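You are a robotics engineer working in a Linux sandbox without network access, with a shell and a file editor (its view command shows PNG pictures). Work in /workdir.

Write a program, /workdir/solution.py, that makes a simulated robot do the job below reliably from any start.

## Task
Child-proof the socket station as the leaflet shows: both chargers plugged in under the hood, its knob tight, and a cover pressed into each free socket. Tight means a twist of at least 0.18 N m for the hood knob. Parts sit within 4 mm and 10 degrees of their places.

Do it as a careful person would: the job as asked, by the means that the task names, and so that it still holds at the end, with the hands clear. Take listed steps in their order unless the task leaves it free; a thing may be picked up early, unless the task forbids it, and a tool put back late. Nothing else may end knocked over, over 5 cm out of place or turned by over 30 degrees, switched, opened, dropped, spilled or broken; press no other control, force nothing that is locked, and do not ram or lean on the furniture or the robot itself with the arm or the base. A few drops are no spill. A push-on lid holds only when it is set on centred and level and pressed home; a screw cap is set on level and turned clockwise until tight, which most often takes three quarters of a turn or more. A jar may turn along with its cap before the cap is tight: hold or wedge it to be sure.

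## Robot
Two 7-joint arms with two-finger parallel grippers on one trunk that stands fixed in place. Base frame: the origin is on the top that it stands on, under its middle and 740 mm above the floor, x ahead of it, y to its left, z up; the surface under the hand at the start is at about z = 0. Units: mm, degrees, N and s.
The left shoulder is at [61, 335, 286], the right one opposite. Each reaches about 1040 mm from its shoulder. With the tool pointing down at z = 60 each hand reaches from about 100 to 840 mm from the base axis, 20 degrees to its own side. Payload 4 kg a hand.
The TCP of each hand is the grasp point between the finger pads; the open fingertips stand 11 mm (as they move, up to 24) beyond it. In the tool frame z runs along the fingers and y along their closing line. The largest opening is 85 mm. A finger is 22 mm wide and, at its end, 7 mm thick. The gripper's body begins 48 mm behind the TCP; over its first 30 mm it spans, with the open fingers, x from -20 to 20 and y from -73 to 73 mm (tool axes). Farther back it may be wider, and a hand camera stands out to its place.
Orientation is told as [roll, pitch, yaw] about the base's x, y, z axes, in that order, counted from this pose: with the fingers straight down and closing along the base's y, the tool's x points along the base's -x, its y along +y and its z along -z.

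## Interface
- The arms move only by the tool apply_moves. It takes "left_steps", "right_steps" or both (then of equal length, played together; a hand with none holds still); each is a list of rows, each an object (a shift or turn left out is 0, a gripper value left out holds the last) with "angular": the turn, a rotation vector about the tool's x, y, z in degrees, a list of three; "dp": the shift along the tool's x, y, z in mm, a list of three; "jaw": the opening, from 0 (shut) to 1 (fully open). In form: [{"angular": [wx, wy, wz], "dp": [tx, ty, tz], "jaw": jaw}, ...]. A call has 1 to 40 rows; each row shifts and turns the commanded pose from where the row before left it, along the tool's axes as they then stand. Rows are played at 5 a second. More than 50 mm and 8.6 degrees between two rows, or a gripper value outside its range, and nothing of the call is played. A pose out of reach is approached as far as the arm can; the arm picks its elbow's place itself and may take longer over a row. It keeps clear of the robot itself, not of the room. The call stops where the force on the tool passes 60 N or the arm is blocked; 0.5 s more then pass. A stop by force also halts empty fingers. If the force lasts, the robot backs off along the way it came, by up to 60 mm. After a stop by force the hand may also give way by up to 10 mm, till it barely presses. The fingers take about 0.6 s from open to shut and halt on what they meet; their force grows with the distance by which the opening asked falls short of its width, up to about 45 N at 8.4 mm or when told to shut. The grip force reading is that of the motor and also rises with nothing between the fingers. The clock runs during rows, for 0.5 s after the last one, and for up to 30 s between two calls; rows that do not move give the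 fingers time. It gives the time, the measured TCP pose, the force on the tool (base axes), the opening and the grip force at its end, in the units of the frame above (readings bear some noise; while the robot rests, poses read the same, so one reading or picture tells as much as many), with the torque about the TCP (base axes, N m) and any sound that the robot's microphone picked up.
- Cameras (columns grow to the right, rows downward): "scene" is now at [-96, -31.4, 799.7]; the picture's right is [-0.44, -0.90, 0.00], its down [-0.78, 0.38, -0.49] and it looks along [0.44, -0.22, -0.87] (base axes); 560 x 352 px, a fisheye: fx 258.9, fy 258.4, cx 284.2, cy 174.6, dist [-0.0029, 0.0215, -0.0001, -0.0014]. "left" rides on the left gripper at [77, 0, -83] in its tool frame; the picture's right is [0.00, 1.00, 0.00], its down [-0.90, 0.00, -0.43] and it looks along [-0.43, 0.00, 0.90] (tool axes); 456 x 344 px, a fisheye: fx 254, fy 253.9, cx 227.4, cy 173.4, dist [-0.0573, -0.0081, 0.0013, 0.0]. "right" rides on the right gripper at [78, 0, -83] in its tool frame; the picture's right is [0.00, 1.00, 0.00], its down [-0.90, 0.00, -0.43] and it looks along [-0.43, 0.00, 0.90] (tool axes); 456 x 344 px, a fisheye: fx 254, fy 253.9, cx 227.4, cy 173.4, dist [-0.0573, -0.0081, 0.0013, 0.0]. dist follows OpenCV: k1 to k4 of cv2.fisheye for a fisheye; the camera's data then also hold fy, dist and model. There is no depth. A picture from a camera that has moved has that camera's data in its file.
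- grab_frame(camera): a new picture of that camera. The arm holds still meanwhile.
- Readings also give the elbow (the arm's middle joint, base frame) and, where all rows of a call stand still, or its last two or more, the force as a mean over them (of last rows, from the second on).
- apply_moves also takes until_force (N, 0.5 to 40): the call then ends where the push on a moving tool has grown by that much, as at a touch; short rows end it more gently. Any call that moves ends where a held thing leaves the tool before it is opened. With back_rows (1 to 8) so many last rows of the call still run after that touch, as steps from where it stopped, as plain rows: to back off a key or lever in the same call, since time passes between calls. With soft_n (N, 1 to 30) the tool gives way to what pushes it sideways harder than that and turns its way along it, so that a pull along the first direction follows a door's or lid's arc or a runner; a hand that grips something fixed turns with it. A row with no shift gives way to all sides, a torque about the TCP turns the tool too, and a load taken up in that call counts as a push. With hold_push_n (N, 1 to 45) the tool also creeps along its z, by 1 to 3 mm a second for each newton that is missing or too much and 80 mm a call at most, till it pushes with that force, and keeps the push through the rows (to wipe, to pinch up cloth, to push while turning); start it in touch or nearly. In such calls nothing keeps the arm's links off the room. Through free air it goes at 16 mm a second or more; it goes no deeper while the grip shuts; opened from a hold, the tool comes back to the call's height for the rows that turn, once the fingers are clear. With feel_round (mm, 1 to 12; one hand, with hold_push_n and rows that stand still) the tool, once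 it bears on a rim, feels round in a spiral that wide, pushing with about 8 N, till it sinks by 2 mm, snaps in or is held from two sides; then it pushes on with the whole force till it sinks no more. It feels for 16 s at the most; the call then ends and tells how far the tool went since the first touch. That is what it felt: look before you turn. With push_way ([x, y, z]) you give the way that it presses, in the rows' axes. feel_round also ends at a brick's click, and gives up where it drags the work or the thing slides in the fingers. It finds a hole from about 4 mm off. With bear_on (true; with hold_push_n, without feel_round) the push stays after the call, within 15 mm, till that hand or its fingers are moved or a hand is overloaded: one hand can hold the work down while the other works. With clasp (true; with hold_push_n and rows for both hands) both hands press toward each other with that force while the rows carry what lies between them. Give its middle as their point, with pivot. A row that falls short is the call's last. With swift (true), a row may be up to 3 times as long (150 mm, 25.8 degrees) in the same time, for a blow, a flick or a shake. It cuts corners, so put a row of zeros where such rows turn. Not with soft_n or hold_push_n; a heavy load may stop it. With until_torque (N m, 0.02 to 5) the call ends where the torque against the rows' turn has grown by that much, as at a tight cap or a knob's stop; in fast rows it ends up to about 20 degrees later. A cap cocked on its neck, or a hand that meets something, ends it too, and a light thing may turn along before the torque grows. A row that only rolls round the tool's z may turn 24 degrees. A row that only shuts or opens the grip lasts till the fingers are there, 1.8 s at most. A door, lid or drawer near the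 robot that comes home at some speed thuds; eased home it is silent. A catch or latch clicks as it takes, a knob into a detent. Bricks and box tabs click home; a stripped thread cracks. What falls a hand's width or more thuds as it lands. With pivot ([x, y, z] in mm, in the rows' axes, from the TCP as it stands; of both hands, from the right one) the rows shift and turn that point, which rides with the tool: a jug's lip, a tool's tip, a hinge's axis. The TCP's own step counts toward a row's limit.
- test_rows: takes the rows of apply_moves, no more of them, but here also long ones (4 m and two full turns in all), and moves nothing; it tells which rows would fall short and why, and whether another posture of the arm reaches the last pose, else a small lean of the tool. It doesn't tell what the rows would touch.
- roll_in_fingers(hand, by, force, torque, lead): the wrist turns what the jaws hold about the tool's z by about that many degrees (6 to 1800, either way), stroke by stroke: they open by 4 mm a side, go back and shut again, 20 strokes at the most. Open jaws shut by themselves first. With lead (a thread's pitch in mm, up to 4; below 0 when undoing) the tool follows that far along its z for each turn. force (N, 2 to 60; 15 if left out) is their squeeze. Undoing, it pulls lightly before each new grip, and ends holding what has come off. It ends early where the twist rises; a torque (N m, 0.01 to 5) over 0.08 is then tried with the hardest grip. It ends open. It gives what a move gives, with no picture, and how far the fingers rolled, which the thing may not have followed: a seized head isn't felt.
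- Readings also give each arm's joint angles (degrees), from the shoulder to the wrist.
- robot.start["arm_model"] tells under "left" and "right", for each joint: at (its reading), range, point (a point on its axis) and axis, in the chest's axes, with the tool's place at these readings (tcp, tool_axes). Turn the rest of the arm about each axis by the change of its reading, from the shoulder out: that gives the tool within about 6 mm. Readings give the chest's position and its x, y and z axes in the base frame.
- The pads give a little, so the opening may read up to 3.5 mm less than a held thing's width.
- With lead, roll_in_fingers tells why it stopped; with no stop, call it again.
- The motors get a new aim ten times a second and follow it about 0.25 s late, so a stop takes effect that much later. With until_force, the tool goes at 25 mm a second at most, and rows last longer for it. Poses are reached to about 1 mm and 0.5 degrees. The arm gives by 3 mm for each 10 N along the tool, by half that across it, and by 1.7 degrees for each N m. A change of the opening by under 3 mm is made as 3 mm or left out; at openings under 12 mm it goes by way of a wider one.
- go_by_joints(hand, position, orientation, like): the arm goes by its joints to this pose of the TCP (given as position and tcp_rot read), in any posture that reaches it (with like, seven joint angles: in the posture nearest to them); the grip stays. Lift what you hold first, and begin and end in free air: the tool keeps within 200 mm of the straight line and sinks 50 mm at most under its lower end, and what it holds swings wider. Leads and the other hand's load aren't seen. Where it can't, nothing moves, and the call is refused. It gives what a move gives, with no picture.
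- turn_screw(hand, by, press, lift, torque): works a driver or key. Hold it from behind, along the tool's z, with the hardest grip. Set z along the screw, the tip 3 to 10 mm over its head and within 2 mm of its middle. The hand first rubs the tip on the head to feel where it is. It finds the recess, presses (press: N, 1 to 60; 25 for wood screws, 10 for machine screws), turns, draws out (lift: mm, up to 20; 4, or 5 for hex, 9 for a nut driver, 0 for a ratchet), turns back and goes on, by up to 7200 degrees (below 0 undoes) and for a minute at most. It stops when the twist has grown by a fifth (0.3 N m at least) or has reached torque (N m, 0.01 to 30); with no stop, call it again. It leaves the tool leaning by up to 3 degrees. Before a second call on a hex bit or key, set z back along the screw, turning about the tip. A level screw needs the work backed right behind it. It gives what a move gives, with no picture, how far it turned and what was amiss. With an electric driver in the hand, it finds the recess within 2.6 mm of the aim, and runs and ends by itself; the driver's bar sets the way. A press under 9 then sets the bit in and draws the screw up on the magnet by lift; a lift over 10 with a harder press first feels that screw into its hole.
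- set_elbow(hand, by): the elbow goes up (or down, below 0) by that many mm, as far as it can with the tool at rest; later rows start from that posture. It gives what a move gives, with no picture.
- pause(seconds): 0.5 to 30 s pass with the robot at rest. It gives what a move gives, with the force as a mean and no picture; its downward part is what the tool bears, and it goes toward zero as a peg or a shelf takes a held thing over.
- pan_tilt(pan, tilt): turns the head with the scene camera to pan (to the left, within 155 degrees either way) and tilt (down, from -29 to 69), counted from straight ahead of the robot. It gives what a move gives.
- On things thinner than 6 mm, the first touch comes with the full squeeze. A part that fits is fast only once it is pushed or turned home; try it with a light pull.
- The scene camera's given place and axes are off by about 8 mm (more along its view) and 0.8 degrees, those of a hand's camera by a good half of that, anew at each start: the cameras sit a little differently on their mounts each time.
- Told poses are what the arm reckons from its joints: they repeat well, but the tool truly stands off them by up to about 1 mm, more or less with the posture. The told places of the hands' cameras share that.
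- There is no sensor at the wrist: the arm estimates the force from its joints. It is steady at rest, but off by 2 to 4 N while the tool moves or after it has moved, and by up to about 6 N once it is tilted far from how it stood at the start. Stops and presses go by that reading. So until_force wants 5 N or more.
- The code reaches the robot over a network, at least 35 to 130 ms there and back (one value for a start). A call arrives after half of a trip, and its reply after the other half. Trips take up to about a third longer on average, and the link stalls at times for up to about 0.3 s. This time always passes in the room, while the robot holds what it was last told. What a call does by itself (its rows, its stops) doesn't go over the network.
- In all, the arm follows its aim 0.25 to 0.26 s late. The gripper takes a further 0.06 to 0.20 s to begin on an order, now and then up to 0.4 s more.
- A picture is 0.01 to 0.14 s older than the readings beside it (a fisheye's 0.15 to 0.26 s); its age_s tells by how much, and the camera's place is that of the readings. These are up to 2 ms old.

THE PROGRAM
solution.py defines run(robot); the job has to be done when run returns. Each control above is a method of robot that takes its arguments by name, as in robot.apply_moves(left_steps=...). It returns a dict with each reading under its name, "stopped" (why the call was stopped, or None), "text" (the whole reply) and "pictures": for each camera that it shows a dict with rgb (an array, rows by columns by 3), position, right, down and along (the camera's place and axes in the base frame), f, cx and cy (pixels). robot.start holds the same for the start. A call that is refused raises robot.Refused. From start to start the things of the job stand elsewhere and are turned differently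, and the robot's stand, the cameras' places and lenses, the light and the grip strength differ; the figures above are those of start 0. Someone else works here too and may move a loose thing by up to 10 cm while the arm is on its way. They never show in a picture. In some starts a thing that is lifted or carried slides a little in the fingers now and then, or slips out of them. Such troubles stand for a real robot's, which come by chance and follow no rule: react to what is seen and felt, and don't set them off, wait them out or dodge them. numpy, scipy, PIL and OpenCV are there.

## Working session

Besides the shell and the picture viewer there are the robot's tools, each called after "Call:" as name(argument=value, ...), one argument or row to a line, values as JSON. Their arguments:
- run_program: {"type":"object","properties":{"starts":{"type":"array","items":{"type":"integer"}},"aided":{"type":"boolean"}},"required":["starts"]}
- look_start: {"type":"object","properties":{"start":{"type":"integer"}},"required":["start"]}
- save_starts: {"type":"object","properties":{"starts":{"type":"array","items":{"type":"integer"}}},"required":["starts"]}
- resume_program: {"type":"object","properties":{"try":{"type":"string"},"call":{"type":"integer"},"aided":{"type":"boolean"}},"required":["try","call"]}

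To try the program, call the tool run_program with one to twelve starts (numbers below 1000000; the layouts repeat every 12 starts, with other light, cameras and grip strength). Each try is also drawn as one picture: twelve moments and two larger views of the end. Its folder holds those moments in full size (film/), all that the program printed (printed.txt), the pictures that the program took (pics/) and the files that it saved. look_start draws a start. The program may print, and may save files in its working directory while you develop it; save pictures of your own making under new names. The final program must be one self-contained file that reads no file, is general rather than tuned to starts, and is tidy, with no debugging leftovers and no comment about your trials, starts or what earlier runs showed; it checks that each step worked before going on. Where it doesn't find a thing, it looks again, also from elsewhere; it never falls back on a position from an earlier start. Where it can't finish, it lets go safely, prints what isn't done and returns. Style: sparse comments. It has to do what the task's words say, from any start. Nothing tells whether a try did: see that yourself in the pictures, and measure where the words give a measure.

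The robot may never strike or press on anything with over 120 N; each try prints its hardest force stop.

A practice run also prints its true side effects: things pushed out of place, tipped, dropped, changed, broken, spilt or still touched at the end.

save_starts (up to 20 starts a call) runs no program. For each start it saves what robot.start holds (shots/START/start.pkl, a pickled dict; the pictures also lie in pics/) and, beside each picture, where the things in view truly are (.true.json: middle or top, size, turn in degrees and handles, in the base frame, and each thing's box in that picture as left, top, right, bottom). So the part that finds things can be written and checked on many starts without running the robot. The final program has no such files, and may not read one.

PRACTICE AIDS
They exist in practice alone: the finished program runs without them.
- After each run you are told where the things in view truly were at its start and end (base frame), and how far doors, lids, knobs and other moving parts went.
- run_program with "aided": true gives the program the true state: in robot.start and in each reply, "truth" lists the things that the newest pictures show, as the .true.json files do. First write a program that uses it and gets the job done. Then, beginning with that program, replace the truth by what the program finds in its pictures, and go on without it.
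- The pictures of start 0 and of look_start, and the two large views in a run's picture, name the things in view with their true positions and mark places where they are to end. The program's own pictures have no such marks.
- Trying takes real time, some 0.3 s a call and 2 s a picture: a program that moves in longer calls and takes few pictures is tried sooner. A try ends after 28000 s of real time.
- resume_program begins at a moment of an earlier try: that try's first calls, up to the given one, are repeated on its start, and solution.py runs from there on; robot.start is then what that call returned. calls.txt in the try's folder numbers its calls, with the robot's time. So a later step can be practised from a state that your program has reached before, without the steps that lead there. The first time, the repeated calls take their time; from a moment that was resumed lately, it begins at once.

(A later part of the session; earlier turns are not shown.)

Call:
run_program(
  starts=[1,2,3,4,5,6],
  aided=true,
)

```text
start 1: the program ran to its end; ended at 747 s after 368 calls; force stops 0; side effects: none; picture: runs/015_start1/film.png
truly, at the start (base frame, mm): charger hood middle [379.0, 328.0, 25.0], turned -95.0 degrees; wall charger middle [342.0, 212.0, 34.0], turned -96.0 degrees; wall charger middle [287.0, 218.0, 34.0], turned -96.0 degrees; socket cover middle [231.0, 223.0, 21.0], turned -96.0 degrees; socket cover middle [175.0, 229.0, 21.0], turned -96.0 degrees; socket cover middle [358.0, -336.0, 21.0], turned -88.0 degrees; socket cover middle [302.0, -338.0, 21.0], turned -88.0 degrees; socket cover middle [246.0, -340.0, 21.0], turned -88.0 degrees; socket cover middle [191.0, -342.0, 21.0], turned -88.0 degrees; hood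 knob middle [289.0, 311.0, 9.0], turned 172.0 degrees; socket leaflet middle [561.0, 24.0, 133.0], turned -85.0 degrees; plug rail middle [274.0, -339.0, 11.0], turned -88.0 degrees; plug rail middle [259.0, 221.0, 11.0], turned -96.0 degrees
truly, at the end (base frame, mm): charger hood middle [271.0, 124.0, 59.0], turned -90.0 degrees; wall charger middle [240.0, 123.0, 46.0], turned -180.0 degrees; wall charger middle [300.0, 123.0, 46.0], turned -180.0 degrees; socket cover middle [300.0, 55.0, 33.0], turned 0.0 degrees; socket cover middle [240.0, 55.0, 33.0], turned 0.0 degrees; socket cover middle [300.0, -180.0, 33.0], turned 0.0 degrees; socket cover middle [240.0, -240.0, 33.0], turned -1.0 degrees; socket cover middle [240.0, -180.0, 33.0], turned 180.0 degrees; socket cover middle [300.0, -240.0, 33.0], turned 180.0 degrees; hood knob middle [270.0, 123.0, 93.0], turned 166.0 degrees
   0.03  52.15] | mine-true [-0.4 -0.3 -0.8] yaw 172.0 tilt 0
#351 543s push r [289. 310.  52.   0.   0. 127.] err [-0.1 -0.   0.7] [-0.2  0.  -0. ] F [-0. -1.  1.] w 29.7 q [   1.   43. -122.]
#352 544s push r [289. 310.  88.   0.   0. 127.] err [-0.3 -0.   0.5] [-0.2  0.  -0. ] F [ 1. -0.  2.] w 29.7 q [   2.   41. -122.]
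#354 look r pic 74
   in hand [-0.26  0.55 -0.87 -0.07  0.02  0.  ] 0.78 [287.67 310.58  58.83  -0.07   0.02  52.15] | mine-true [-0.3 -0.4 -1.2] yaw 172.0 tilt 0
#355 548s swing r [270. 122. 149.   0.   0. 120.] err [ 0.5 -0.1 -0.2] [ 0.1  0.2 -0.3] F [ 0. -1.  1.] w 29.7 q [   1.   89. -124.]
#357 look r pic 75
   in hand [-0.25  0.42 -0.71 -0.07  0.02  0.  ] 0.8 [268.95 122.56 120.18  -0.29  -0.03  45.25] | mine-true [-0.1 -0.4 -0.8] yaw 165.0 tilt 0
   face [ 0.  0.  0.  0.  0. -0.] 0
#358 550s push r [271. 122. 130.   0.  -0. 120.] err [-0.4  0.4 -0.1] [ 0.1  0.3 -0.3] F [ 0. -1.  1.] w 29.7 q [   1.   91. -124.]
#359 553s push r [271. 122. 113.   0.  -0. 120.] err [-0.1  0.2  5.2] [ 0.1  0.3 -0.3] F [-0. -1.  1.] w 29.7 q [   2.   91. -124.] stopped in row 13 (right hand): the force on the tool changed by as much as was asked; the commanded pose now lies on the row's line, as far along as the tool got
   knob height 5.1908126355175455
#360 612s roll r [271. 122. 113.   0.  -0. 120.] err [-1.   1.8  2.9] [-0.6 -0.2 -0.5] F [ 1. -1.  3.] w 44.4 q [  13.   91. -115.] fingers rolled: 720.0 strokes: 5
#361 669s roll r [271. 122. 113.   0.  -0. 120.] err [-0.5  1.3  0.9] [-1.4 -0.4 -0.5] F [ 1. -2.  2.] w 44.4 q [  20.   91. -110.] fingers rolled: 720.0 strokes: 5
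#362 735s roll r [271. 122. 113.   0.  -0. 120.] err [-0.7  1.3 -1.6] [ -0.9  -1.4 -61.1] F [ 1. -2.  2.] w 44.4 q [  4.  91. -59.] fingers rolled: 682.0 strokes: 6 stopped: the twist at the wrist rose to the torque asked for
#363 736s jaw r [ 270.  123.  112.    0.   -2. -179.] err [0.  0.  0.1] [0. 0. 0.] F [ 1. -2.  2.] w 44.4 q [  4.  91. -59.]
#364 738s push r [ 270.  123.  172.    0.   -2. -179.] err [-0.4  0.3  0.6] [0. 0. 0.] F [-1. -2.  1.] w 44.4 q [  4.  87. -60.]
#366 look r pic 76
   sits [-0.16 -0.39 -1.88  0.    0.   -0.  ] 0.93 | mine-true [-0.4 -1.  -1.9] yaw 166.0 tilt 0
#367 743s swing r [ 290.  -30.  300.    0.    0. -120.] err [ 0.3 -0.2 -0.3] [0.2 0.1 0.1] F [ 0. -1.  0.] w 44.4 q [-3. 96.  7.]
#368 747s swing r [ 430. -420.  500.    0.    0.  180.] err [-0.4  0.3  0.2] [-0.1  0.1  0.2] F [ 1. -1.  1.] w 44.4 q [ 1. 57. 14.]
The station is child-proofed.

start 2: the program ran to its end; ended at 569 s after 360 calls; force stops 0; side effects: bar knob is still touched; picture: runs/015_start2/film.png
truly, at the start (base frame, mm): charger hood middle [353.0, 350.0, 25.0], turned -108.0 degrees; wall charger middle [382.0, 201.0, 34.0], turned -99.0 degrees; wall charger middle [326.0, 209.0, 34.0], turned -99.0 degrees; socket cover middle [271.0, 218.0, 21.0], turned -99.0 degrees; socket cover middle [216.0, 227.0, 21.0], turned -99.0 degrees; socket cover middle [378.0, -379.0, 21.0], turned -102.0 degrees; socket cover middle [323.0, -367.0, 21.0], turned -102.0 degrees; socket cover middle [269.0, -356.0, 21.0], turned -102.0 degrees; socket cover middle [214.0, -344.0, 21.0], turned -102.0 degrees; hood knob middle [157.0, 296.0, 9.0], turned 157.0 degrees; socket leaflet middle [565.0, -48.0, 133.0], turned -85.0 degrees; plug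 rail middle [299.0, 214.0, 11.0], turned -99.0 degrees; plug rail middle [296.0, -362.0, 11.0], turned -102.0 degrees
truly, at the end (base frame, mm): charger hood middle [270.0, 123.0, 59.0], turned -90.0 degrees; wall charger middle [240.0, 123.0, 46.0], turned -179.0 degrees; wall charger middle [300.0, 123.0, 46.0], turned -180.0 degrees; socket cover middle [240.0, 55.0, 33.0], turned 0.0 degrees; socket cover middle [300.0, -240.0, 33.0], turned -180.0 degrees; socket cover middle [300.0, 55.0, 33.0], turned 0.0 degrees; socket cover middle [300.0, -180.0, 33.0], turned 0.0 degrees; socket cover middle [240.0, -240.0, 33.0], turned 1.0 degrees; socket cover middle [240.0, -180.0, 33.0], turned 0.0 degrees; hood knob middle [157.0, 295.0, 69.0], turned 157.0 degrees; plug rail middle [299.0, 214.0, 11.0], turned -99.0 degrees
.  1.] w 69.9 q [ -1. 128. -35.]
#338 536s push l [271. 123. 146.   0.  -6. 180.] err [-0.1 -0.2  0.2] [-0.   0.1  0. ] F [ 0.  0. -0.] w 69.9 q [ -1. 123. -36.]
#340 look l pic 70
   sits [ 0.78 -0.08 -0.    0.    0.    0.08] 0.97 | mine-true [ 0.3 -0.2 -0. ] yaw -90.0 tilt 0
   plan knob [157.71 294.24] [270.21 122.6 ] [1000.      5.21]
#341 540s swing l [290.  30. 300.   0.   0. 120.] err [ 0.2 -0.3  0.2] [-0.  -0.1 -0. ] F [ 1.  1. -1.] w 69.9 q [-0. 96.  8.]
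#342 544s swing l [430. 420. 500.   0.   0. 180.] err [0.2 0.5 0.4] [-0.2  0.2 -0.1] F [ 0.  0. -1.] w 69.9 q [ 2. 57. 14.]
#343 548s swing r [ 290.  -30.  300.    0.    0. -120.] err [ 0.2  0.5 -0.1] [-0.2 -0.  -0. ] F [-0. -1.  0.] w 44.8 q [-2. 96.  7.]
#344 548s jaw r [ 290.  -30.  300.    0.    0. -120.] err [0.6 0.3 0.1] [-0.2  0.1  0.1] F [-0. -1.  0.] w 44.8 q [-2. 96.  7.]
   grip [ -4.18   0.    29.65   0.   -12.     0.  ] 4.209841268102794
#345 552s swing r [ 225.  131.  200.   -6.   -3. -171.] err [-0.5  0.4 -0.2] [-0.1  0.  -0.1] F [ 0. -1.  0.] w 44.8 q [ -0.  91. -54.]
#346 556s swing r [161. 291. 100.   0. -12. 137.] err [-0.1 -0.2 -0.4] [ 0.1 -0.  -0.1] F [-1. -2.  2.] w 44.8 q [   1.   70. -111.]
#348 look r pic 71
   stand knob [157.7  295.23   0.     0.     0.   136.84] 0.97 | mine-true [ 0.7 -0.8  0. ] yaw 157.0 tilt 0
#350 559s push r [161. 292.  55.   0. -12. 137.] err [-0.3 -0.4 -0.1] [ 0.1 -0.  -0.1] F [ 0. -2.  0.] w 44.8 q [   0.   71. -110.]
#351 561s push r [161. 292.  30.   0. -12. 137.] err [-0.1 -0.3 -0.6] [ 0.1 -0.  -0.1] F [ 0. -1.  2.] w 44.8 q [   0.   72. -109.]
#353 look r pic 72
   stand knob [157.43 294.78   0.     0.     0.   136.94] 0.81 | mine-true [ 0.4 -1.2  0. ] yaw 157.0 tilt 0
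#354 563s jaw r [161. 292.  30.   0. -12. 137.] err [-0.1 -0.3 -0.4] [ 0.1 -0.  -0.1] F [-0. -1.  2.] w 29.6 q [   0.   72. -109.]
#356 look r pic 73
   in hand [ 1.05  0.93 -0.94 -0.    0.27 -0.  ] 0.81 [156.29 295.01  -0.94  -0.     0.27 136.94] | mine-true [-0.7  0.  -0.9] yaw 157.0 tilt 0
#357 566s push r [161. 292.  54.   0. -12. 137.] err [-0.1 -0.4  0.1] [ 0.2 -0.  -0.1] F [ 0. -1. -0.] w 29.6 q [   1.   72. -110.]
#358 567s push r [161. 292.  90.   0. -12. 137.] err [ 0.1 -0.3 -0.3] [ 0.1 -0.  -0.1] F [ 1. -2. -0.] w 29.6 q [   1.   70. -111.]
#360 look r pic 74
   in hand [ 0.75  0.91 -1.15 -0.    0.18 -0.  ] 0.93 [156.83 294.81  58.95  -0.     0.18 136.94] | mine-true [-0.2 -0.2 -1. ] yaw 157.0 tilt 0
Setback: there is no free way.
Not finished: there is no free way.

start 3: the program ran to its end; ended at 768 s after 379 calls; force stops 0; side effects: none; picture: runs/015_start3/film.png
truly, at the start (base frame, mm): charger hood middle [361.0, 313.0, 25.0], turned -81.0 degrees; wall charger middle [346.0, 234.0, 34.0], turned -92.0 degrees; wall charger middle [290.0, 236.0, 34.0], turned -92.0 degrees; socket cover middle [234.0, 238.0, 21.0], turned -92.0 degrees; socket cover middle [178.0, 239.0, 21.0], turned -92.0 degrees; socket cover middle [362.0, -376.0, 21.0], turned -101.0 degrees; socket cover middle [307.0, -366.0, 21.0], turned -101.0 degrees; socket cover middle [252.0, -355.0, 21.0], turned -101.0 degrees; socket cover middle [197.0, -344.0, 21.0], turned -101.0 degrees; hood knob middle [187.0, 346.0, 9.0], turned 143.0 degrees; socket leaflet middle [558.0, -114.0, 133.0], turned -94.0 degrees; plug rail middle [262.0, 237.0, 11.0], turned -92.0 degrees; plug rail middle [280.0, -360.0, 11.0], turned -101.0 degrees
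truly, at the end (base frame, mm): charger hood middle [270.0, 123.0, 59.0], turned -90.0 degrees; wall charger middle [240.0, 123.0, 46.0], turned 180.0 degrees; wall charger middle [300.0, 123.0, 46.0], turned -180.0 degrees; socket cover middle [240.0, 55.0, 33.0], turned 0.0 degrees; socket cover middle [300.0, -180.0, 33.0], turned -1.0 degrees; socket cover middle [300.0, 55.0, 33.0], turned -1.0 degrees; socket cover middle [300.0, -240.0, 33.0], turned 0.0 degrees; socket cover middle [240.0, -240.0, 37.0], turned 180.0 degrees; socket cover middle [240.0, -180.0, 33.0], turned -180.0 degrees; hood knob middle [270.0, 123.0, 93.0], turned 97.0 degrees
[-0.2 -0.1 -0.2] F [-1.  0.  1.] w 29.6 q [  1.  39. -90.]
#362 553s push r [188. 346.  88.   0.   0. 168.] err [0.1 0.2 0.7] [-0.2 -0.1 -0.2] F [2. 1. 0.] w 29.6 q [  1.  37. -90.]
#364 look r pic 75
   in hand [ 0.86  0.71 -1.49 -0.    0.22  0.  ] 0.91 [187.22 346.04  58.61  -0.     0.22 168.31] | mine-true [ 0.2  0.  -1.4] yaw 144.0 tilt 0
#365 557s swing r [271. 124. 149.   0.  -0. 120.] err [-0.3 -0.5  0.1] [ 0.1  0.  -0.1] F [0. 0. 1.] w 29.6 q [   1.   89. -124.]
#367 look r pic 76
   in hand [ 0.56  0.37 -1.47 -0.    0.12  0.  ] 0.76 [269.85 123.77 119.13  -0.1    0.22 120.21] | mine-true [ 0.8  0.8 -1.9] yaw 95.0 tilt 0
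   face [0. 0. 0. 0. 0. 0.] 0
#368 560s push r [271. 123. 131.   0.  -0. 120.] err [-0.3 -0.  -0.6] [ 0.1  0.2 -0.1] F [-1.  1.  3.] w 29.6 q [   1.   90. -124.]
#369 563s push r [271. 123. 114.   0.  -0. 120.] err [-0.4 -0.3  4.5] [ 0.1  0.1 -0.1] F [-1.  1.  2.] w 29.6 q [   1.   91. -124.] stopped in row 13 (right hand): the force on the tool changed by as much as was asked; the commanded pose now lies on the row's line, as far along as the tool got
   knob height 4.5300151663969785
#370 622s roll r [271. 123. 114.   0.  -0. 120.] err [-1.2  1.1  2.3] [ 0.4 -0.7 -0.2] F [-1.  0.  0.] w 44.9 q [  20.   93. -111.] fingers rolled: 720.0 strokes: 5
#371 683s roll r [271. 123. 114.   0.  -0. 120.] err [-0.6 -0.   0.2] [ 0.2 -1.   0. ] F [-0.  0. -0.] w 44.9 q [  22.   93. -109.] fingers rolled: 720.0 strokes: 5
#372 742s roll r [271. 123. 114.   0.  -0. 120.] err [-1.1  0.6 -0.9] [ 0.8 -0.5 -0.1] F [0. 2. 1.] w 44.5 q [  20.   93. -111.] fingers rolled: 720.0 strokes: 5
#373 753s roll r [271. 123. 114.   0.  -0. 120.] err [-1.2  1.  -1.1] [ 0.5 -0.8  8.4] F [-1. -1. -1.] w 44.5 q [  22.   93. -118.] fingers rolled: 1.0 strokes: 2 stopped: the twist at the wrist rose to the torque asked for
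#374 754s jaw r [270. 124. 113.  -0.  -1. 112.] err [0.1 0.  0. ] [0. 0. 0.] F [-1. -1. -1.] w 44.5 q [  22.   93. -118.]
#375 756s push r [270. 124. 173.  -0.  -1. 112.] err [ 0.1 -0.2  0.4] [0. 0. 0.] F [-0.  0. -1.] w 44.5 q [  24.   89. -120.]
#377 look r pic 77
   sits [-0.04 -0.06 -2.75  0.    0.    0.  ] 0.91 | mine-true [ 0.6  0.6 -2.8] yaw 97.0 tilt 0
#378 764s swing r [ 290.  -30.  300.    0.    0. -120.] err [-0.5  0.1 -0.3] [ 0.2 -0.1  0.1] F [0. 0. 1.] w 44.5 q [ 0. 96.  8.]
#379 768s swing r [ 430. -420.  500.    0.    0.  180.] err [ 0.  -0.8 -0.3] [ 0.1 -0.2  0.1] F [-1.  0.  2.] w 44.5 q [ 3. 57. 15.]
The station is child-proofed.

start 4: the program ran to its end; ended at 780 s after 381 calls; force stops 0; side effects: none; picture: runs/015_start4/film.png
truly, at the start (base frame, mm): charger hood middle [395.0, 321.0, 25.0], turned -115.0 degrees; wall charger middle [377.0, 231.0, 34.0], turned -91.0 degrees; wall charger middle [321.0, 232.0, 34.0], turned -91.0 degrees; socket cover middle [265.0, 233.0, 21.0], turned -91.0 degrees; socket cover middle [209.0, 233.0, 21.0], turned -91.0 degrees; socket cover middle [376.0, -378.0, 21.0], turned -98.0 degrees; socket cover middle [320.0, -370.0, 21.0], turned -98.0 degrees; socket cover middle [265.0, -363.0, 21.0], turned -98.0 degrees; socket cover middle [210.0, -355.0, 21.0], turned -98.0 degrees; hood knob middle [109.0, 217.0, 9.0], turned -152.0 degrees; socket leaflet middle [566.0, -88.0, 133.0], turned -100.0 degrees; plug rail middle [293.0, 232.0, 11.0], turned -91.0 degrees; plug rail middle [293.0, -367.0, 11.0], turned -98.0 degrees
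truly, at the end (base frame, mm): charger hood middle [271.0, 122.0, 59.0], turned -90.0 degrees; wall charger middle [240.0, 123.0, 46.0], turned 180.0 degrees; wall charger middle [300.0, 123.0, 46.0], turned 180.0 degrees; socket cover middle [300.0, 55.0, 33.0], turned 0.0 degrees; socket cover middle [240.0, 55.0, 33.0], turned 0.0 degrees; socket cover middle [300.0, -180.0, 33.0], turned 0.0 degrees; socket cover middle [300.0, -240.0, 33.0], turned 0.0 degrees; socket cover middle [240.0, -240.0, 33.0], turned 0.0 degrees; socket cover middle [240.0, -180.0, 33.0], turned 1.0 degrees; hood knob middle [270.0, 123.0, 93.0], turned -108.0 degrees
] F [ 0.  0. -1.] w 29.5 q [ -1.  97. -86.]
#364 575s push r [ 94. 154.  88.   0.   0. 179.] err [-0.   0.2  0.7] [-0.  -0.2 -0.2] F [-1. -0. -1.] w 29.5 q [ -1.  96. -86.]
#366 look r pic 78
   in hand [ 0.41  0.87 -1.23  0.    0.09  0.  ] 0.77 [ 93.7  153.53  58.87   0.     0.09 179.96] | mine-true [-1.3 -0.5 -1.1] yaw -143.0 tilt 0
#367 577s push r [ 94. 154. 130.   0.   0. 179.] err [ 0.3 -0.   0.7] [-0.  -0.2 -0.2] F [-0. -0. -0.] w 29.5 q [ -1.  94. -86.]
#368 581s swing r [ 270.  123.  149.    0.   -0. -150.] err [-0.5 -0.5 -0.6] [-0.  -0.2 -0. ] F [-2.  0.  2.] w 29.5 q [ -1.  89. -36.]
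#370 look r pic 79
   in hand [ 1.15  1.06 -0.96  0.    0.03  0.  ] 0.83 [ 268.19  120.81  119.64   -0.     -0.17 -149.94] | mine-true [-0.8 -1.2 -1.4] yaw -113.0 tilt 0
   face [-0.  0.  0.  0.  0. -0.] 0
#371 583s push r [ 270.  124.  130.    0.   -0. -150.] err [ 0.5  0.  -0.3] [ 0.  -0.2  0.1] F [-1. -0.  0.] w 29.5 q [ -1.  90. -36.]
#372 586s push r [ 270.  124.  113.    0.   -0. -150.] err [ 0.4 -0.7  4.9] [ 0.  -0.2  0.1] F [-1. -1.  2.] w 29.5 q [ -1.  91. -36.] stopped in row 10 (right hand): the force on the tool changed by as much as was asked; the commanded pose now lies on the row's line, as far along as the tool got
   knob height 4.938205913755226
#373 644s roll r [ 270.  124.  113.    0.   -0. -150.] err [ 0.1 -0.8  2.8] [ 0.  -0.7  0.6] F [ 0. -0.  1.] w 44.4 q [ -6.  90. -39.] fingers rolled: 720.0 strokes: 6
#374 703s roll r [ 270.  124.  113.    0.   -0. -150.] err [-0.4 -0.6 -0.5] [ 0.  -1.1  0.7] F [ 0. -1.  1.] w 44.4 q [ -1.  90. -36.] fingers rolled: 720.0 strokes: 6
#375 769s roll r [ 270.  124.  113.    0.   -0. -150.] err [-0.3 -0.6 -3.7] [-0.2 -1.3 -0.1] F [-1.  1.  1.] w 44.4 q [ -2.  90. -35.] fingers rolled: 710.0 strokes: 7 stopped: the twist at the wrist rose to the torque asked for
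#376 770s jaw r [ 270.  124.  110.    0.   -2. -150.] err [0. 0. 0.] [0. 0. 0.] F [-1.  1.  1.] w 44.4 q [ -2.  90. -35.]
#377 772s push r [ 270.  124.  170.    0.   -2. -150.] err [ 0.  -0.2  0. ] [0. 0. 0.] F [-1. -1. -0.] w 44.4 q [ -2.  86. -35.]
#379 look r pic 80
   sits [-0.11 -0.59 -1.55  0.    0.   -0.  ] 0.86 | mine-true [-0.8 -1.  -1.6] yaw -108.0 tilt 0
#380 776s swing r [ 290.  -30.  300.    0.    0. -120.] err [ 0.   0.4 -0.1] [0.1 0.  0.2] F [-0.  0. -0.] w 44.4 q [-2. 96.  7.]
#381 780s swing r [ 430. -420.  500.    0.    0.  180.] err [-0.5 -0.5 -0.6] [ 0.1  0.1 -0. ] F [-1.  2.  0.] w 44.4 q [ 2. 57. 14.]
The station is child-proofed.

start 5: the program ran to its end; ended at 768 s after 367 calls; force stops 0; side effects: none; picture: runs/015_start5/film.png
truly, at the start (base frame, mm): charger hood middle [395.0, 266.0, 25.0], turned -108.0 degrees; wall charger middle [260.0, 230.0, 34.0], turned -77.0 degrees; wall charger middle [205.0, 218.0, 34.0], turned -77.0 degrees; socket cover middle [151.0, 205.0, 21.0], turned -77.0 degrees; socket cover middle [96.0, 193.0, 21.0], turned -77.0 degrees; socket cover middle [323.0, -401.0, 21.0], turned -100.0 degrees; socket cover middle [268.0, -391.0, 21.0], turned -100.0 degrees; socket cover middle [213.0, -381.0, 21.0], turned -100.0 degrees; socket cover middle [158.0, -371.0, 21.0], turned -100.0 degrees; hood knob middle [207.0, 329.0, 9.0], turned 170.0 degrees; socket leaflet middle [534.0, -36.0, 133.0], turned -84.0 degrees; plug rail middle [241.0, -386.0, 11.0], turned -100.0 degrees; plug rail middle [178.0, 212.0, 11.0], turned -77.0 degrees
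truly, at the end (base frame, mm): charger hood middle [270.0, 122.0, 59.0], turned -89.0 degrees; wall charger middle [240.0, 123.0, 46.0], turned 180.0 degrees; wall charger middle [300.0, 123.0, 46.0], turned -180.0 degrees; socket cover middle [240.0, 55.0, 33.0], turned 0.0 degrees; socket cover middle [234.0, -5.0, 11.0], turned -143.0 degrees; socket cover middle [300.0, 55.0, 33.0], turned 0.0 degrees; socket cover middle [268.0, -391.0, 21.0], turned -100.0 degrees; socket cover middle [213.0, -381.0, 21.0], turned -100.0 degrees; socket cover middle [158.0, -371.0, 21.0], turned -100.0 degrees; hood knob middle [270.0, 123.0, 93.0], turned 128.0 degrees
 -0.1] F [-0. -0. -2.] w 29.7 q [  2.  45. -93.]
#350 557s push r [209. 329.  88.   0.   0. 163.] err [ 0.3 -0.3  0.2] [-0.1  0.  -0.1] F [-1. -1. -1.] w 29.7 q [  2.  43. -93.]
#352 look r pic 74
   in hand [ 0.91 -0.6  -0.83 -0.    0.08  0.  ] 0.86 [208.41 329.39  59.37  -0.     0.08 163.41] | mine-true [ 1.4  0.4 -0.6] yaw 170.0 tilt 0
#353 561s swing r [271. 124. 149.   0.   0. 120.] err [ 0.2 -0.5  0.7] [0.1 0.2 0. ] F [-1. -2. -1.] w 29.7 q [   2.   89. -124.]
#355 look r pic 75
   in hand [ 1.89 -1.14 -1.13 -0.    0.09  0.  ] 0.75 [271.56 125.43 120.06  -0.1    0.29 119.91] | mine-true [ 0.5  0.5 -0.9] yaw 127.0 tilt 0
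   face [0. 0. 0. 0. 0. 0.] 0
#356 564s push r [271. 122. 130.   0.  -0. 120.] err [-0.3  0.1 -0.2] [-0.   0.3  0. ] F [-1. -1. -1.] w 29.7 q [   2.   91. -124.]
#357 566s push r [271. 122. 113.   0.  -0. 120.] err [-0.3 -0.1  4.7] [-0.   0.3  0. ] F [-1. -0.  0.] w 29.7 q [   2.   91. -124.] stopped in row 10 (right hand): the force on the tool changed by as much as was asked; the commanded pose now lies on the row's line, as far along as the tool got
   knob height 4.670326501408667
#358 624s roll r [271. 122. 113.   0.  -0. 120.] err [-1.1  1.9  3.2] [-0.4 -0.2  0.4] F [-0. -1. -1.] w 44.4 q [  14.   92. -116.] fingers rolled: 720.0 strokes: 5
#359 682s roll r [271. 122. 113.   0.  -0. 120.] err [-1.   1.2  1.6] [-0.6 -0.6  0.7] F [-0. -2. -0.] w 44.4 q [  21.   92. -111.] fingers rolled: 720.0 strokes: 5
#360 742s roll r [271. 122. 113.   0.  -0. 120.] err [-1.   1.6 -0.2] [-0.6 -0.6  1.6] F [-0. -2. -0.] w 44.4 q [  24.   92. -110.] fingers rolled: 720.0 strokes: 5
#361 753s roll r [271. 122. 113.   0.  -0. 120.] err [-0.9  1.4 -0.1] [-0.2 -0.7  5.6] F [-1. -1.  0.] w 44.4 q [  25.   93. -113.] fingers rolled: 1.0 strokes: 2 stopped: the twist at the wrist rose to the torque asked for
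#362 754s jaw r [270. 123. 113.   0.  -1. 114.] err [0. 0. 0.] [0. 0. 0.] F [-1. -1.  0.] w 44.4 q [  25.   93. -113.]
#363 756s push r [270. 123. 173.   0.  -1. 114.] err [-0.4  0.7  0. ] [0. 0. 0.] F [-1. -0.  0.] w 44.4 q [  26.   88. -116.]
#365 look r pic 76
   sits [-0.05 -0.01 -1.8   0.    0.    0.  ] 0.88 | mine-true [ 1.3  0.6 -1.8] yaw 128.0 tilt 0
#366 764s swing r [ 290.  -30.  300.    0.    0. -120.] err [ 0.1  0.2 -0.2] [ 0.2 -0.1  0.2] F [-1. -0. -1.] w 44.4 q [ 2. 96.  8.]
#367 768s swing r [ 430. -420.  500.    0.    0.  180.] err [ 0.   0.  -0.2] [ 0.2 -0.1 -0.1] F [ 0. -0. -2.] w 44.4 q [ 3. 57. 15.]
The station is child-proofed.

start 6: the program ran to its end; ended at 782 s after 395 calls; force stops 0; side effects: none; picture: runs/015_start6/film.png
truly, at the start (base frame, mm): charger hood middle [310.0, 345.0, 25.0], turned -65.0 degrees; wall charger middle [342.0, 231.0, 34.0], turned -84.0 degrees; wall charger middle [286.0, 225.0, 34.0], turned -84.0 degrees; socket cover middle [231.0, 218.0, 21.0], turned -84.0 degrees; socket cover middle [175.0, 212.0, 21.0], turned -84.0 degrees; socket cover middle [355.0, -343.0, 21.0], turned -60.0 degrees; socket cover middle [307.0, -371.0, 21.0], turned -60.0 degrees; socket cover middle [258.0, -399.0, 21.0], turned -60.0 degrees; socket cover middle [210.0, -427.0, 21.0], turned -60.0 degrees; hood knob middle [165.0, 319.0, 9.0], turned 171.0 degrees; socket leaflet middle [555.0, -14.0, 133.0], turned -81.0 degrees; plug rail middle [258.0, 222.0, 11.0], turned -84.0 degrees; plug rail middle [282.0, -385.0, 11.0], turned -60.0 degrees
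truly, at the end (base frame, mm): charger hood middle [270.0, 122.0, 59.0], turned -90.0 degrees; wall charger middle [240.0, 123.0, 46.0], turned -179.0 degrees; wall charger middle [300.0, 123.0, 46.0], turned -179.0 degrees; socket cover middle [300.0, 55.0, 33.0], turned 0.0 degrees; socket cover middle [300.0, -180.0, 33.0], turned 0.0 degrees; socket cover middle [240.0, 55.0, 33.0], turned 0.0 degrees; socket cover middle [240.0, -180.0, 33.0], turned 0.0 degrees; socket cover middle [300.0, -240.0, 33.0], turned 0.0 degrees; socket cover middle [240.0, -240.0, 33.0], turned 0.0 degrees; hood knob middle [270.0, 123.0, 93.0], turned -30.0 degrees
 [ 0.  -0.   0.7] [ 0.1 -0.1 -0.2] F [ 0.  0. -0.] w 29.1 q [   2.  104. -122.]
#378 576s push r [151. 118.  88.   0.   0. 135.] err [-0.2  0.3  0.8] [ 0.1 -0.1 -0.2] F [ 1. -0.  0.] w 29.1 q [   2.  102. -122.]
#380 look r pic 78
   in hand [-0.79 -0.24 -0.95 -0.01 -0.01 -0.  ] 0.76 [149.84 118.    59.15  -0.01  -0.01  -0.  ] | mine-true [-0.2 -1.  -0.9] yaw -33.0 tilt 0
#381 578s push r [151. 118. 130.   0.   0. 135.] err [-0.1 -0.3  0.8] [ 0.1 -0.  -0.2] F [ 1.  0. -0.] w 29.1 q [   2.  100. -122.]
#382 579s swing r [270. 122. 149.  -0.   0. 136.] err [ 0.4 -0.4 -0.3] [-0.1  0.   0. ] F [-1. -0. -0.] w 29.1 q [   1.   90. -108.]
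#384 look r pic 79
   in hand [-0.86 -0.08 -0.94 -0.02 -0.02 -0.  ] 0.79 [268.76 121.25 119.95  -0.02  -0.02   0.9 ] | mine-true [ 0.8 -0.7 -1. ] yaw -32.0 tilt 0
   face [ 0.  0.  0.  0.  0. -0.] 0
#385 582s push r [270. 122. 130.  -0.  -0. 136.] err [-0.4  0.2 -0.3] [-0.1  0.   0. ] F [ 0. -1.  2.] w 29.1 q [   1.   91. -108.]
#386 585s push r [270. 122. 113.  -0.  -0. 136.] err [0.7 0.3 5. ] [0. 0. 0.] F [0. 1. 1.] w 29.1 q [   1.   92. -108.] stopped in row 13 (right hand): the force on the tool changed by as much as was asked; the commanded pose now lies on the row's line, as far along as the tool got
   knob height 4.955212596459887
#387 644s roll r [270. 122. 113.  -0.  -0. 136.] err [-0.   1.1  3.3] [-0.4  0.5  0.2] F [ 1. -0.  1.] w 43.9 q [  12.   91. -102.] fingers rolled: 720.0 strokes: 6
#388 703s roll r [270. 122. 113.  -0.  -0. 136.] err [-0.   1.1  2.4] [-1.   0.2  0.8] F [ 0.  0. -1.] w 44.5 q [  12.   91. -101.] fingers rolled: 720.0 strokes: 6
#389 771s roll r [270. 122. 113.  -0.  -0. 136.] err [0.3 1.1 1.6] [ -1.3  -0.8 -59.9] F [-0.  1.  1.] w 44.5 q [ -3.  90. -50.] fingers rolled: 685.0 strokes: 7 stopped: the twist at the wrist rose to the torque asked for
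#390 772s jaw r [ 271.  123.  115.    1.   -1. -164.] err [0. 0. 0.] [0. 0. 0.] F [0. 1. 1.] w 44.5 q [ -3.  90. -50.]
#391 773s push r [ 271.  123.  175.    1.   -1. -164.] err [ 0.1 -0.2 -0.1] [0.1 0.1 0. ] F [ 0.  0. -0.] w 44.5 q [ -3.  86. -50.]
#393 look r pic 80
   sits [ 0.52 -0.81 -2.38  0.    0.   -0.  ] 0.86 | mine-true [ 0.  -2.1 -2.4] yaw -30.0 tilt 0
#394 778s swing r [ 290.  -30.  300.    0.    0. -120.] err [ 0.2 -0.1 -0.1] [-0.   0.3  0.2] F [ 1. -0. -0.] w 44.5 q [-2. 96.  7.]
#395 782s swing r [ 430. -420.  500.    0.    0.  180.] err [ 0.5  0.  -0.3] [ 0.2 -0.1  0.1] F [0. 1. 1.] w 44.5 q [ 1. 57. 14.]
The station is child-proofed.
```

```bash
cd /workdir; for i in 1 2 3 4 5 6; do echo "== $i"; grep -E "Setback|probe|blocked" runs/015_start$i/printed.txt | tr '\n' ';' | sed 's/   probe//g' | cut -c1-900; echo; grep -c snap runs/015_start$i/printed.txt; grep "in hand" runs/015_start$i/printed.txt | sed -E 's/ +/ /g; s/\[ /[/g' | awk '{print $3,$4,$5, $(NF-2), $NF}' | paste - - - | cut -c1-150; done
```

```text
== 1
 0 0 0 -6.2; 0 0 0 -8.7; 0 0 0 -6.6; 0 0 0 -5.6; 0 0 0 -6.2;   blocked it found no way there; nothing moved; 0 0 0 -5.6; 0 0 0 -5.6; 0 0 0 -5.4;

8
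[-0.28 -0.39 -1.26 -95.0 0	[-0.35 -0.36 -1.21 -95.0 0	[0.46 -0.86 -1.25 -180.0 0
[0.31 -0.89 0.4 -96.0 0	[-0.61 -0.49 -1.34 -96.0 0	[0.17 -0.89 -1.47 -180.0 0
[-0.59 0.13 0.44 -96.0 0	[-0.61 0.25 -0.18 -96.0 0	[-0.26 0.89 0.12 0.0 0
[0.47 -0.21 -0.2 -96.0 0	[0.8 -0.5 -0.05 -96.0 0	[0.24 -1.33 -0.22 0.0 0
[0.76 -0.32 -0.37 -88.0 0	[0.81 -0.03 -0.21 -88.0 0	[0.3 -1.35 -1.24 0.0 0
[-0.26 0.04 -0.15 -88.0 0	[-0.28 -0.04 -0.36 -88.0 0	[-0.5 -0.6 -1.1 -180.0 0
[-0.25 0.32 -0.74 -88.0 0	[-0.31 -0.1 -0.37 -88.0 0	[-0.58 -0.55 -0.59 -180.0 0
[0.24 0.67 -0.68 -88.0 0	[-0.15 0.89 -0.5 -88.0 0	[0.79 0.45 -0.38 -1.0 0
[-0.07 0.22 -0.08 -95.0 0	[-0.18 0.24 0.05 -95.0 0	[0.17 0.41 -0.22 -90.0 0
[-0.42 0.74 -0.92 172.0 0	[-0.26 0.55 -0.87 172.0 0	[-0.25 0.42 -0.71 165.0 0
== 2
 0 0 0 -5.4; 0 0 0 -5.7; 0 0 0 -4.7; 0 0 0 -8.8; 0 0 0 -9.4; 0 0 0 -8.9;   blocked it found no way there; nothing moved; 0 0 0 -8.5; 0 0 0 -4.8;Setback: there is no free way.;

8
[-0.11 -0.48 -1.24 -97.0 0	[0.04 -0.62 -0.4 -97.0 0	[0.79 -1.24 -0.85 -179.0 0
[0.08 -0.57 -1. -98.0 0	[0.18 -0.62 -1.06 -98.0 0	[0.78 -1.28 -0.97 -180.0 0
[0.82 -0.47 -0.45 -102.0 0	[1.19 -0.29 -0.27 -102.0 0	[0.29 -1.18 -0.05 0.0 0
[-1.04 0.4 -0.59 -99.0 0	[-0.99 0.21 -0.77 -99.0 0	[-0.19 1.39 -0.6 0.0 0
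[1.07 -0.6 -0.78 -102.0 0	[0.97 -0.3 -0.46 -102.0 0	[0.4 -1.5 -1.01 0.0 0
[-0.35 0.03 0.32 -99.0 0	[-0.27 -0.19 -0.13 -99.0 0	[-0.8 0.93 -0.87 -180.0 0
[0.23 -0.56 -0.79 -102.0 0	[0.38 -0.29 -0.26 -102.0 0	[-0.38 0.2 -0.1 0.0 0
[-0.16 -0.53 -0.71 -102.0 0	[0.36 -0.61 -0.45 -102.0 0	[-0.79 -0.07 -0.18 0.0 0
[-0.18 0.13 0.36 -108.0 0	[-0.06 0.55 0.04 -108.0 0	[0.14 -0.1 0. -90.0 0
[1.05 0.93 -0.94 157.0 0	[0.75 0.91 -1.15 157.0 0	
== 3
 0 0 0 -5.6; 0 0 0 -6.5; 0 0 0 1.5; 0 0 7 -7.0; 0 0 0 -8.1; 0 0 0 -8.4; 0 0 0 -8.5; 0 0 0 -4.8; 0 0 0 -5.1;

7
[-0.42 -0.13 -0.87 -91.0 0	[-0.21 -0.39 -0.84 -91.0 0	[0.58 -0.7 -5.2 -180.0 0
[-0.21 -0.08 -0.51 -91.0 0	[-0.24 -0.13 -0.97 -91.0 0	[-0.11 -0.59 -1.48 -180.0 0
[0.51 -0.53 -0.67 -101.0 0	[0.49 -0.51 -1.09 -101.0 0	[-0.4 0.15 -2.56 -8.0 0
[0.49 -0.39 -0.14 -92.0 0	[0.77 -0.19 -0.29 -92.0 0	[0.06 -0.58 -0.39 -1.0 0
[0.35 -0. -0.18 -92.0 0	[0.44 -0.53 -0.12 -92.0 0	[-0.05 -1.54 -1.16 -1.0 0
[0.65 -0.71 -0.68 -101.0 0	[0.7 -0.77 -1.12 -101.0 0	[-0.35 -1.23 -0.62 0.0 0
[-0.16 -0.4 -0.62 -101.0 0	[0.09 -0.39 -0.39 -101.0 0	[0.66 0.15 0.09 -179.0 0
[-0.07 -0.46 -0.71 -101.0 0	[0.22 -0.35 -0.52 -101.0 0	[0.49 -0.02 -0.65 -180.0 0
[0.15 0.19 0.36 -81.0 0	[0.3 -0.11 0.19 -81.0 0	[0.28 0.17 0.23 -90.0 0
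[1.04 0.41 -1.51 144.0 0	[0.86 0.71 -1.49 144.0 0	[0.56 0.37 -1.47 95.0 0
== 4
 0 0 0 -5.9; 0 0 0 -5.8; 0 0 0 -5.2; 0 0 0 -8.3; 0 0 0 -9.4; 0 0 0 -8.9; 0 0 0 -7.6; 0 0 0 -4.8;

8
[-0.01 -0.22 -0.13 -91.0 0	[-0.7 -0.1 -0.44 -91.0 0	[0.12 -1.53 -1. 180.0 0
[0.01 -0.34 -0.47 -90.0 0	[-0.03 -0.04 -0.2 -90.0 0	[0.31 -1.02 -0.66 -180.0 0
[-0.98 0.27 -0.49 -91.0 0	[-0.94 0.39 -0.3 -91.0 0	[-0.24 1.32 -0.11 0.0 0
[-0.76 0.09 -0.34 -91.0 0	[-1.02 0.23 -0.3 -91.0 0	[-0.02 1.03 -0.07 0.0 0
[0.96 -0.35 -0.46 -98.0 0	[1.13 -0.72 -0.6 -98.0 0	[-0.03 -2.02 -0.87 0.0 0
[0.92 -0.35 -0.32 -98.0 0	[0.95 -0.6 -0.58 -98.0 0	[-0.01 -1.53 -0.41 0.0 0
[0.22 -0.71 -0.78 -98.0 0	[0.52 -0.61 -0.12 -98.0 0	[-0.77 -0.08 0. 1.0 0
[0.04 -0.78 -0.65 -97.0 0	[0.11 -0.62 -0.47 -97.0 0	[-0.87 -0.17 -0.12 0.0 0
[-0.26 0.3 0.11 -115.0 0	[-0.39 0.43 0.43 -115.0 0	[0.18 0.2 -0.02 -90.0 0
[0.58 0.9 -1.17 -143.0 0	[0.41 0.87 -1.23 -143.0 0	[1.15 1.06 -0.96 -113.0 0
== 5
 0 0 0 -6.3; 0 0 0 -6.2; 0 0 0 -5.5; 0 0 0 -8.4;Setback: the cover slipped out of the fingers.;Setback: the cover is not where it was.;Setback: the cover is not where it was.;Setback: the cover is not where it was.;Setback: the cover is not where it was.;

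4
[0.17 -1.19 -0.05 -75.0 0	[-0.03 -1.02 -1.06 -75.0 0	[1.51 0.22 -1.33 180.0 0
[-0.1 -1.38 0.08 -77.0 0	[0.39 -1.78 -0.6 -77.0 0	[1.51 -0.1 -1.25 -180.0 0
[-0.12 0.16 -0.47 -77.0 0	[0.02 0.24 -0.67 -77.0 0	[-1.02 1.54 -0.44 0.0 0
[0.47 0.49 -0.61 -100.0 0	[0.34 -0. -0.28 -100.0 0	[-0.88 1.44 -0.19 1.0 0
[-0.22 0.03 0.17 -77.0 0	[-0.34 0.54 -0.25 -77.0 0	[-0.03 0.49 -0.06 -108.0 0
[-0.05 0.55 0.16 -108.0 0	[0.17 0.59 -0.24 -89.0 0	[0.92 -0.46 -1.06 170.0 0
[0.91 -0.6 -0.83 170.0 0	[1.89 -1.14 -1.13 127.0 0	
== 6
 0 0 0 -5.4; 0 0 0 -5.7; 0 0 0 -4.6; 0 0 0 -8.7; 0 0 0 -8.7; 0 0 0 -8.2; 0 0 0 -8.5; 0 0 0 -5.2;

8
[0.37 -0.51 -1.18 -81.0 0	[0.41 -0.38 -0.37 -81.0 0	[0.73 -1.18 -0.75 -178.0 0
[-0.53 -0.19 -1.03 -81.0 0	[-0.49 -0.18 -0.65 -81.0 0	[0.46 -0.96 -0.52 -179.0 0
[-1.15 -0.01 -0.07 -84.0 0	[-1.3 -0.14 -0.05 -84.0 0	[-0.23 0.68 0.2 -1.0 0
[-0.97 0.39 0.15 -60.0 0	[-0.87 0.19 0.32 -60.0 0	[-0.2 0.77 0.5 0.0 0
[-1.01 -0.12 0.16 -84.0 0	[-1.07 -0.12 0.25 -84.0 0	[-0.28 0.23 -0.36 0.0 0
[-0.5 0.91 -0.08 -60.0 0	[-0.27 0.87 0.21 -60.0 0	[0.1 1.05 0.65 0.0 0
[-0.59 1. -0.25 -60.0 0	[-0.36 0.69 0.2 -60.0 0	[0.14 0.72 0.27 0.0 0
[0.65 0.74 -0.54 -61.0 0	[0.47 0.67 -0.42 -61.0 0	[0.9 0.16 -0.48 0.0 0
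[0.4 0.24 0.63 -65.0 0	[0.59 -0.09 0.54 -65.0 0	[0.75 -0.21 0.37 -90.0 0
[-1.35 -1.22 -0.62 171.0 0	[-1.48 -0.79 -1.11 171.0 0	[-1.05 -0.16 -1.03 -33.0 0
[-0.79 -0.24 -0.95 -33.0 0	[-0.86 -0.08 -0.94 -32.0 0	
```

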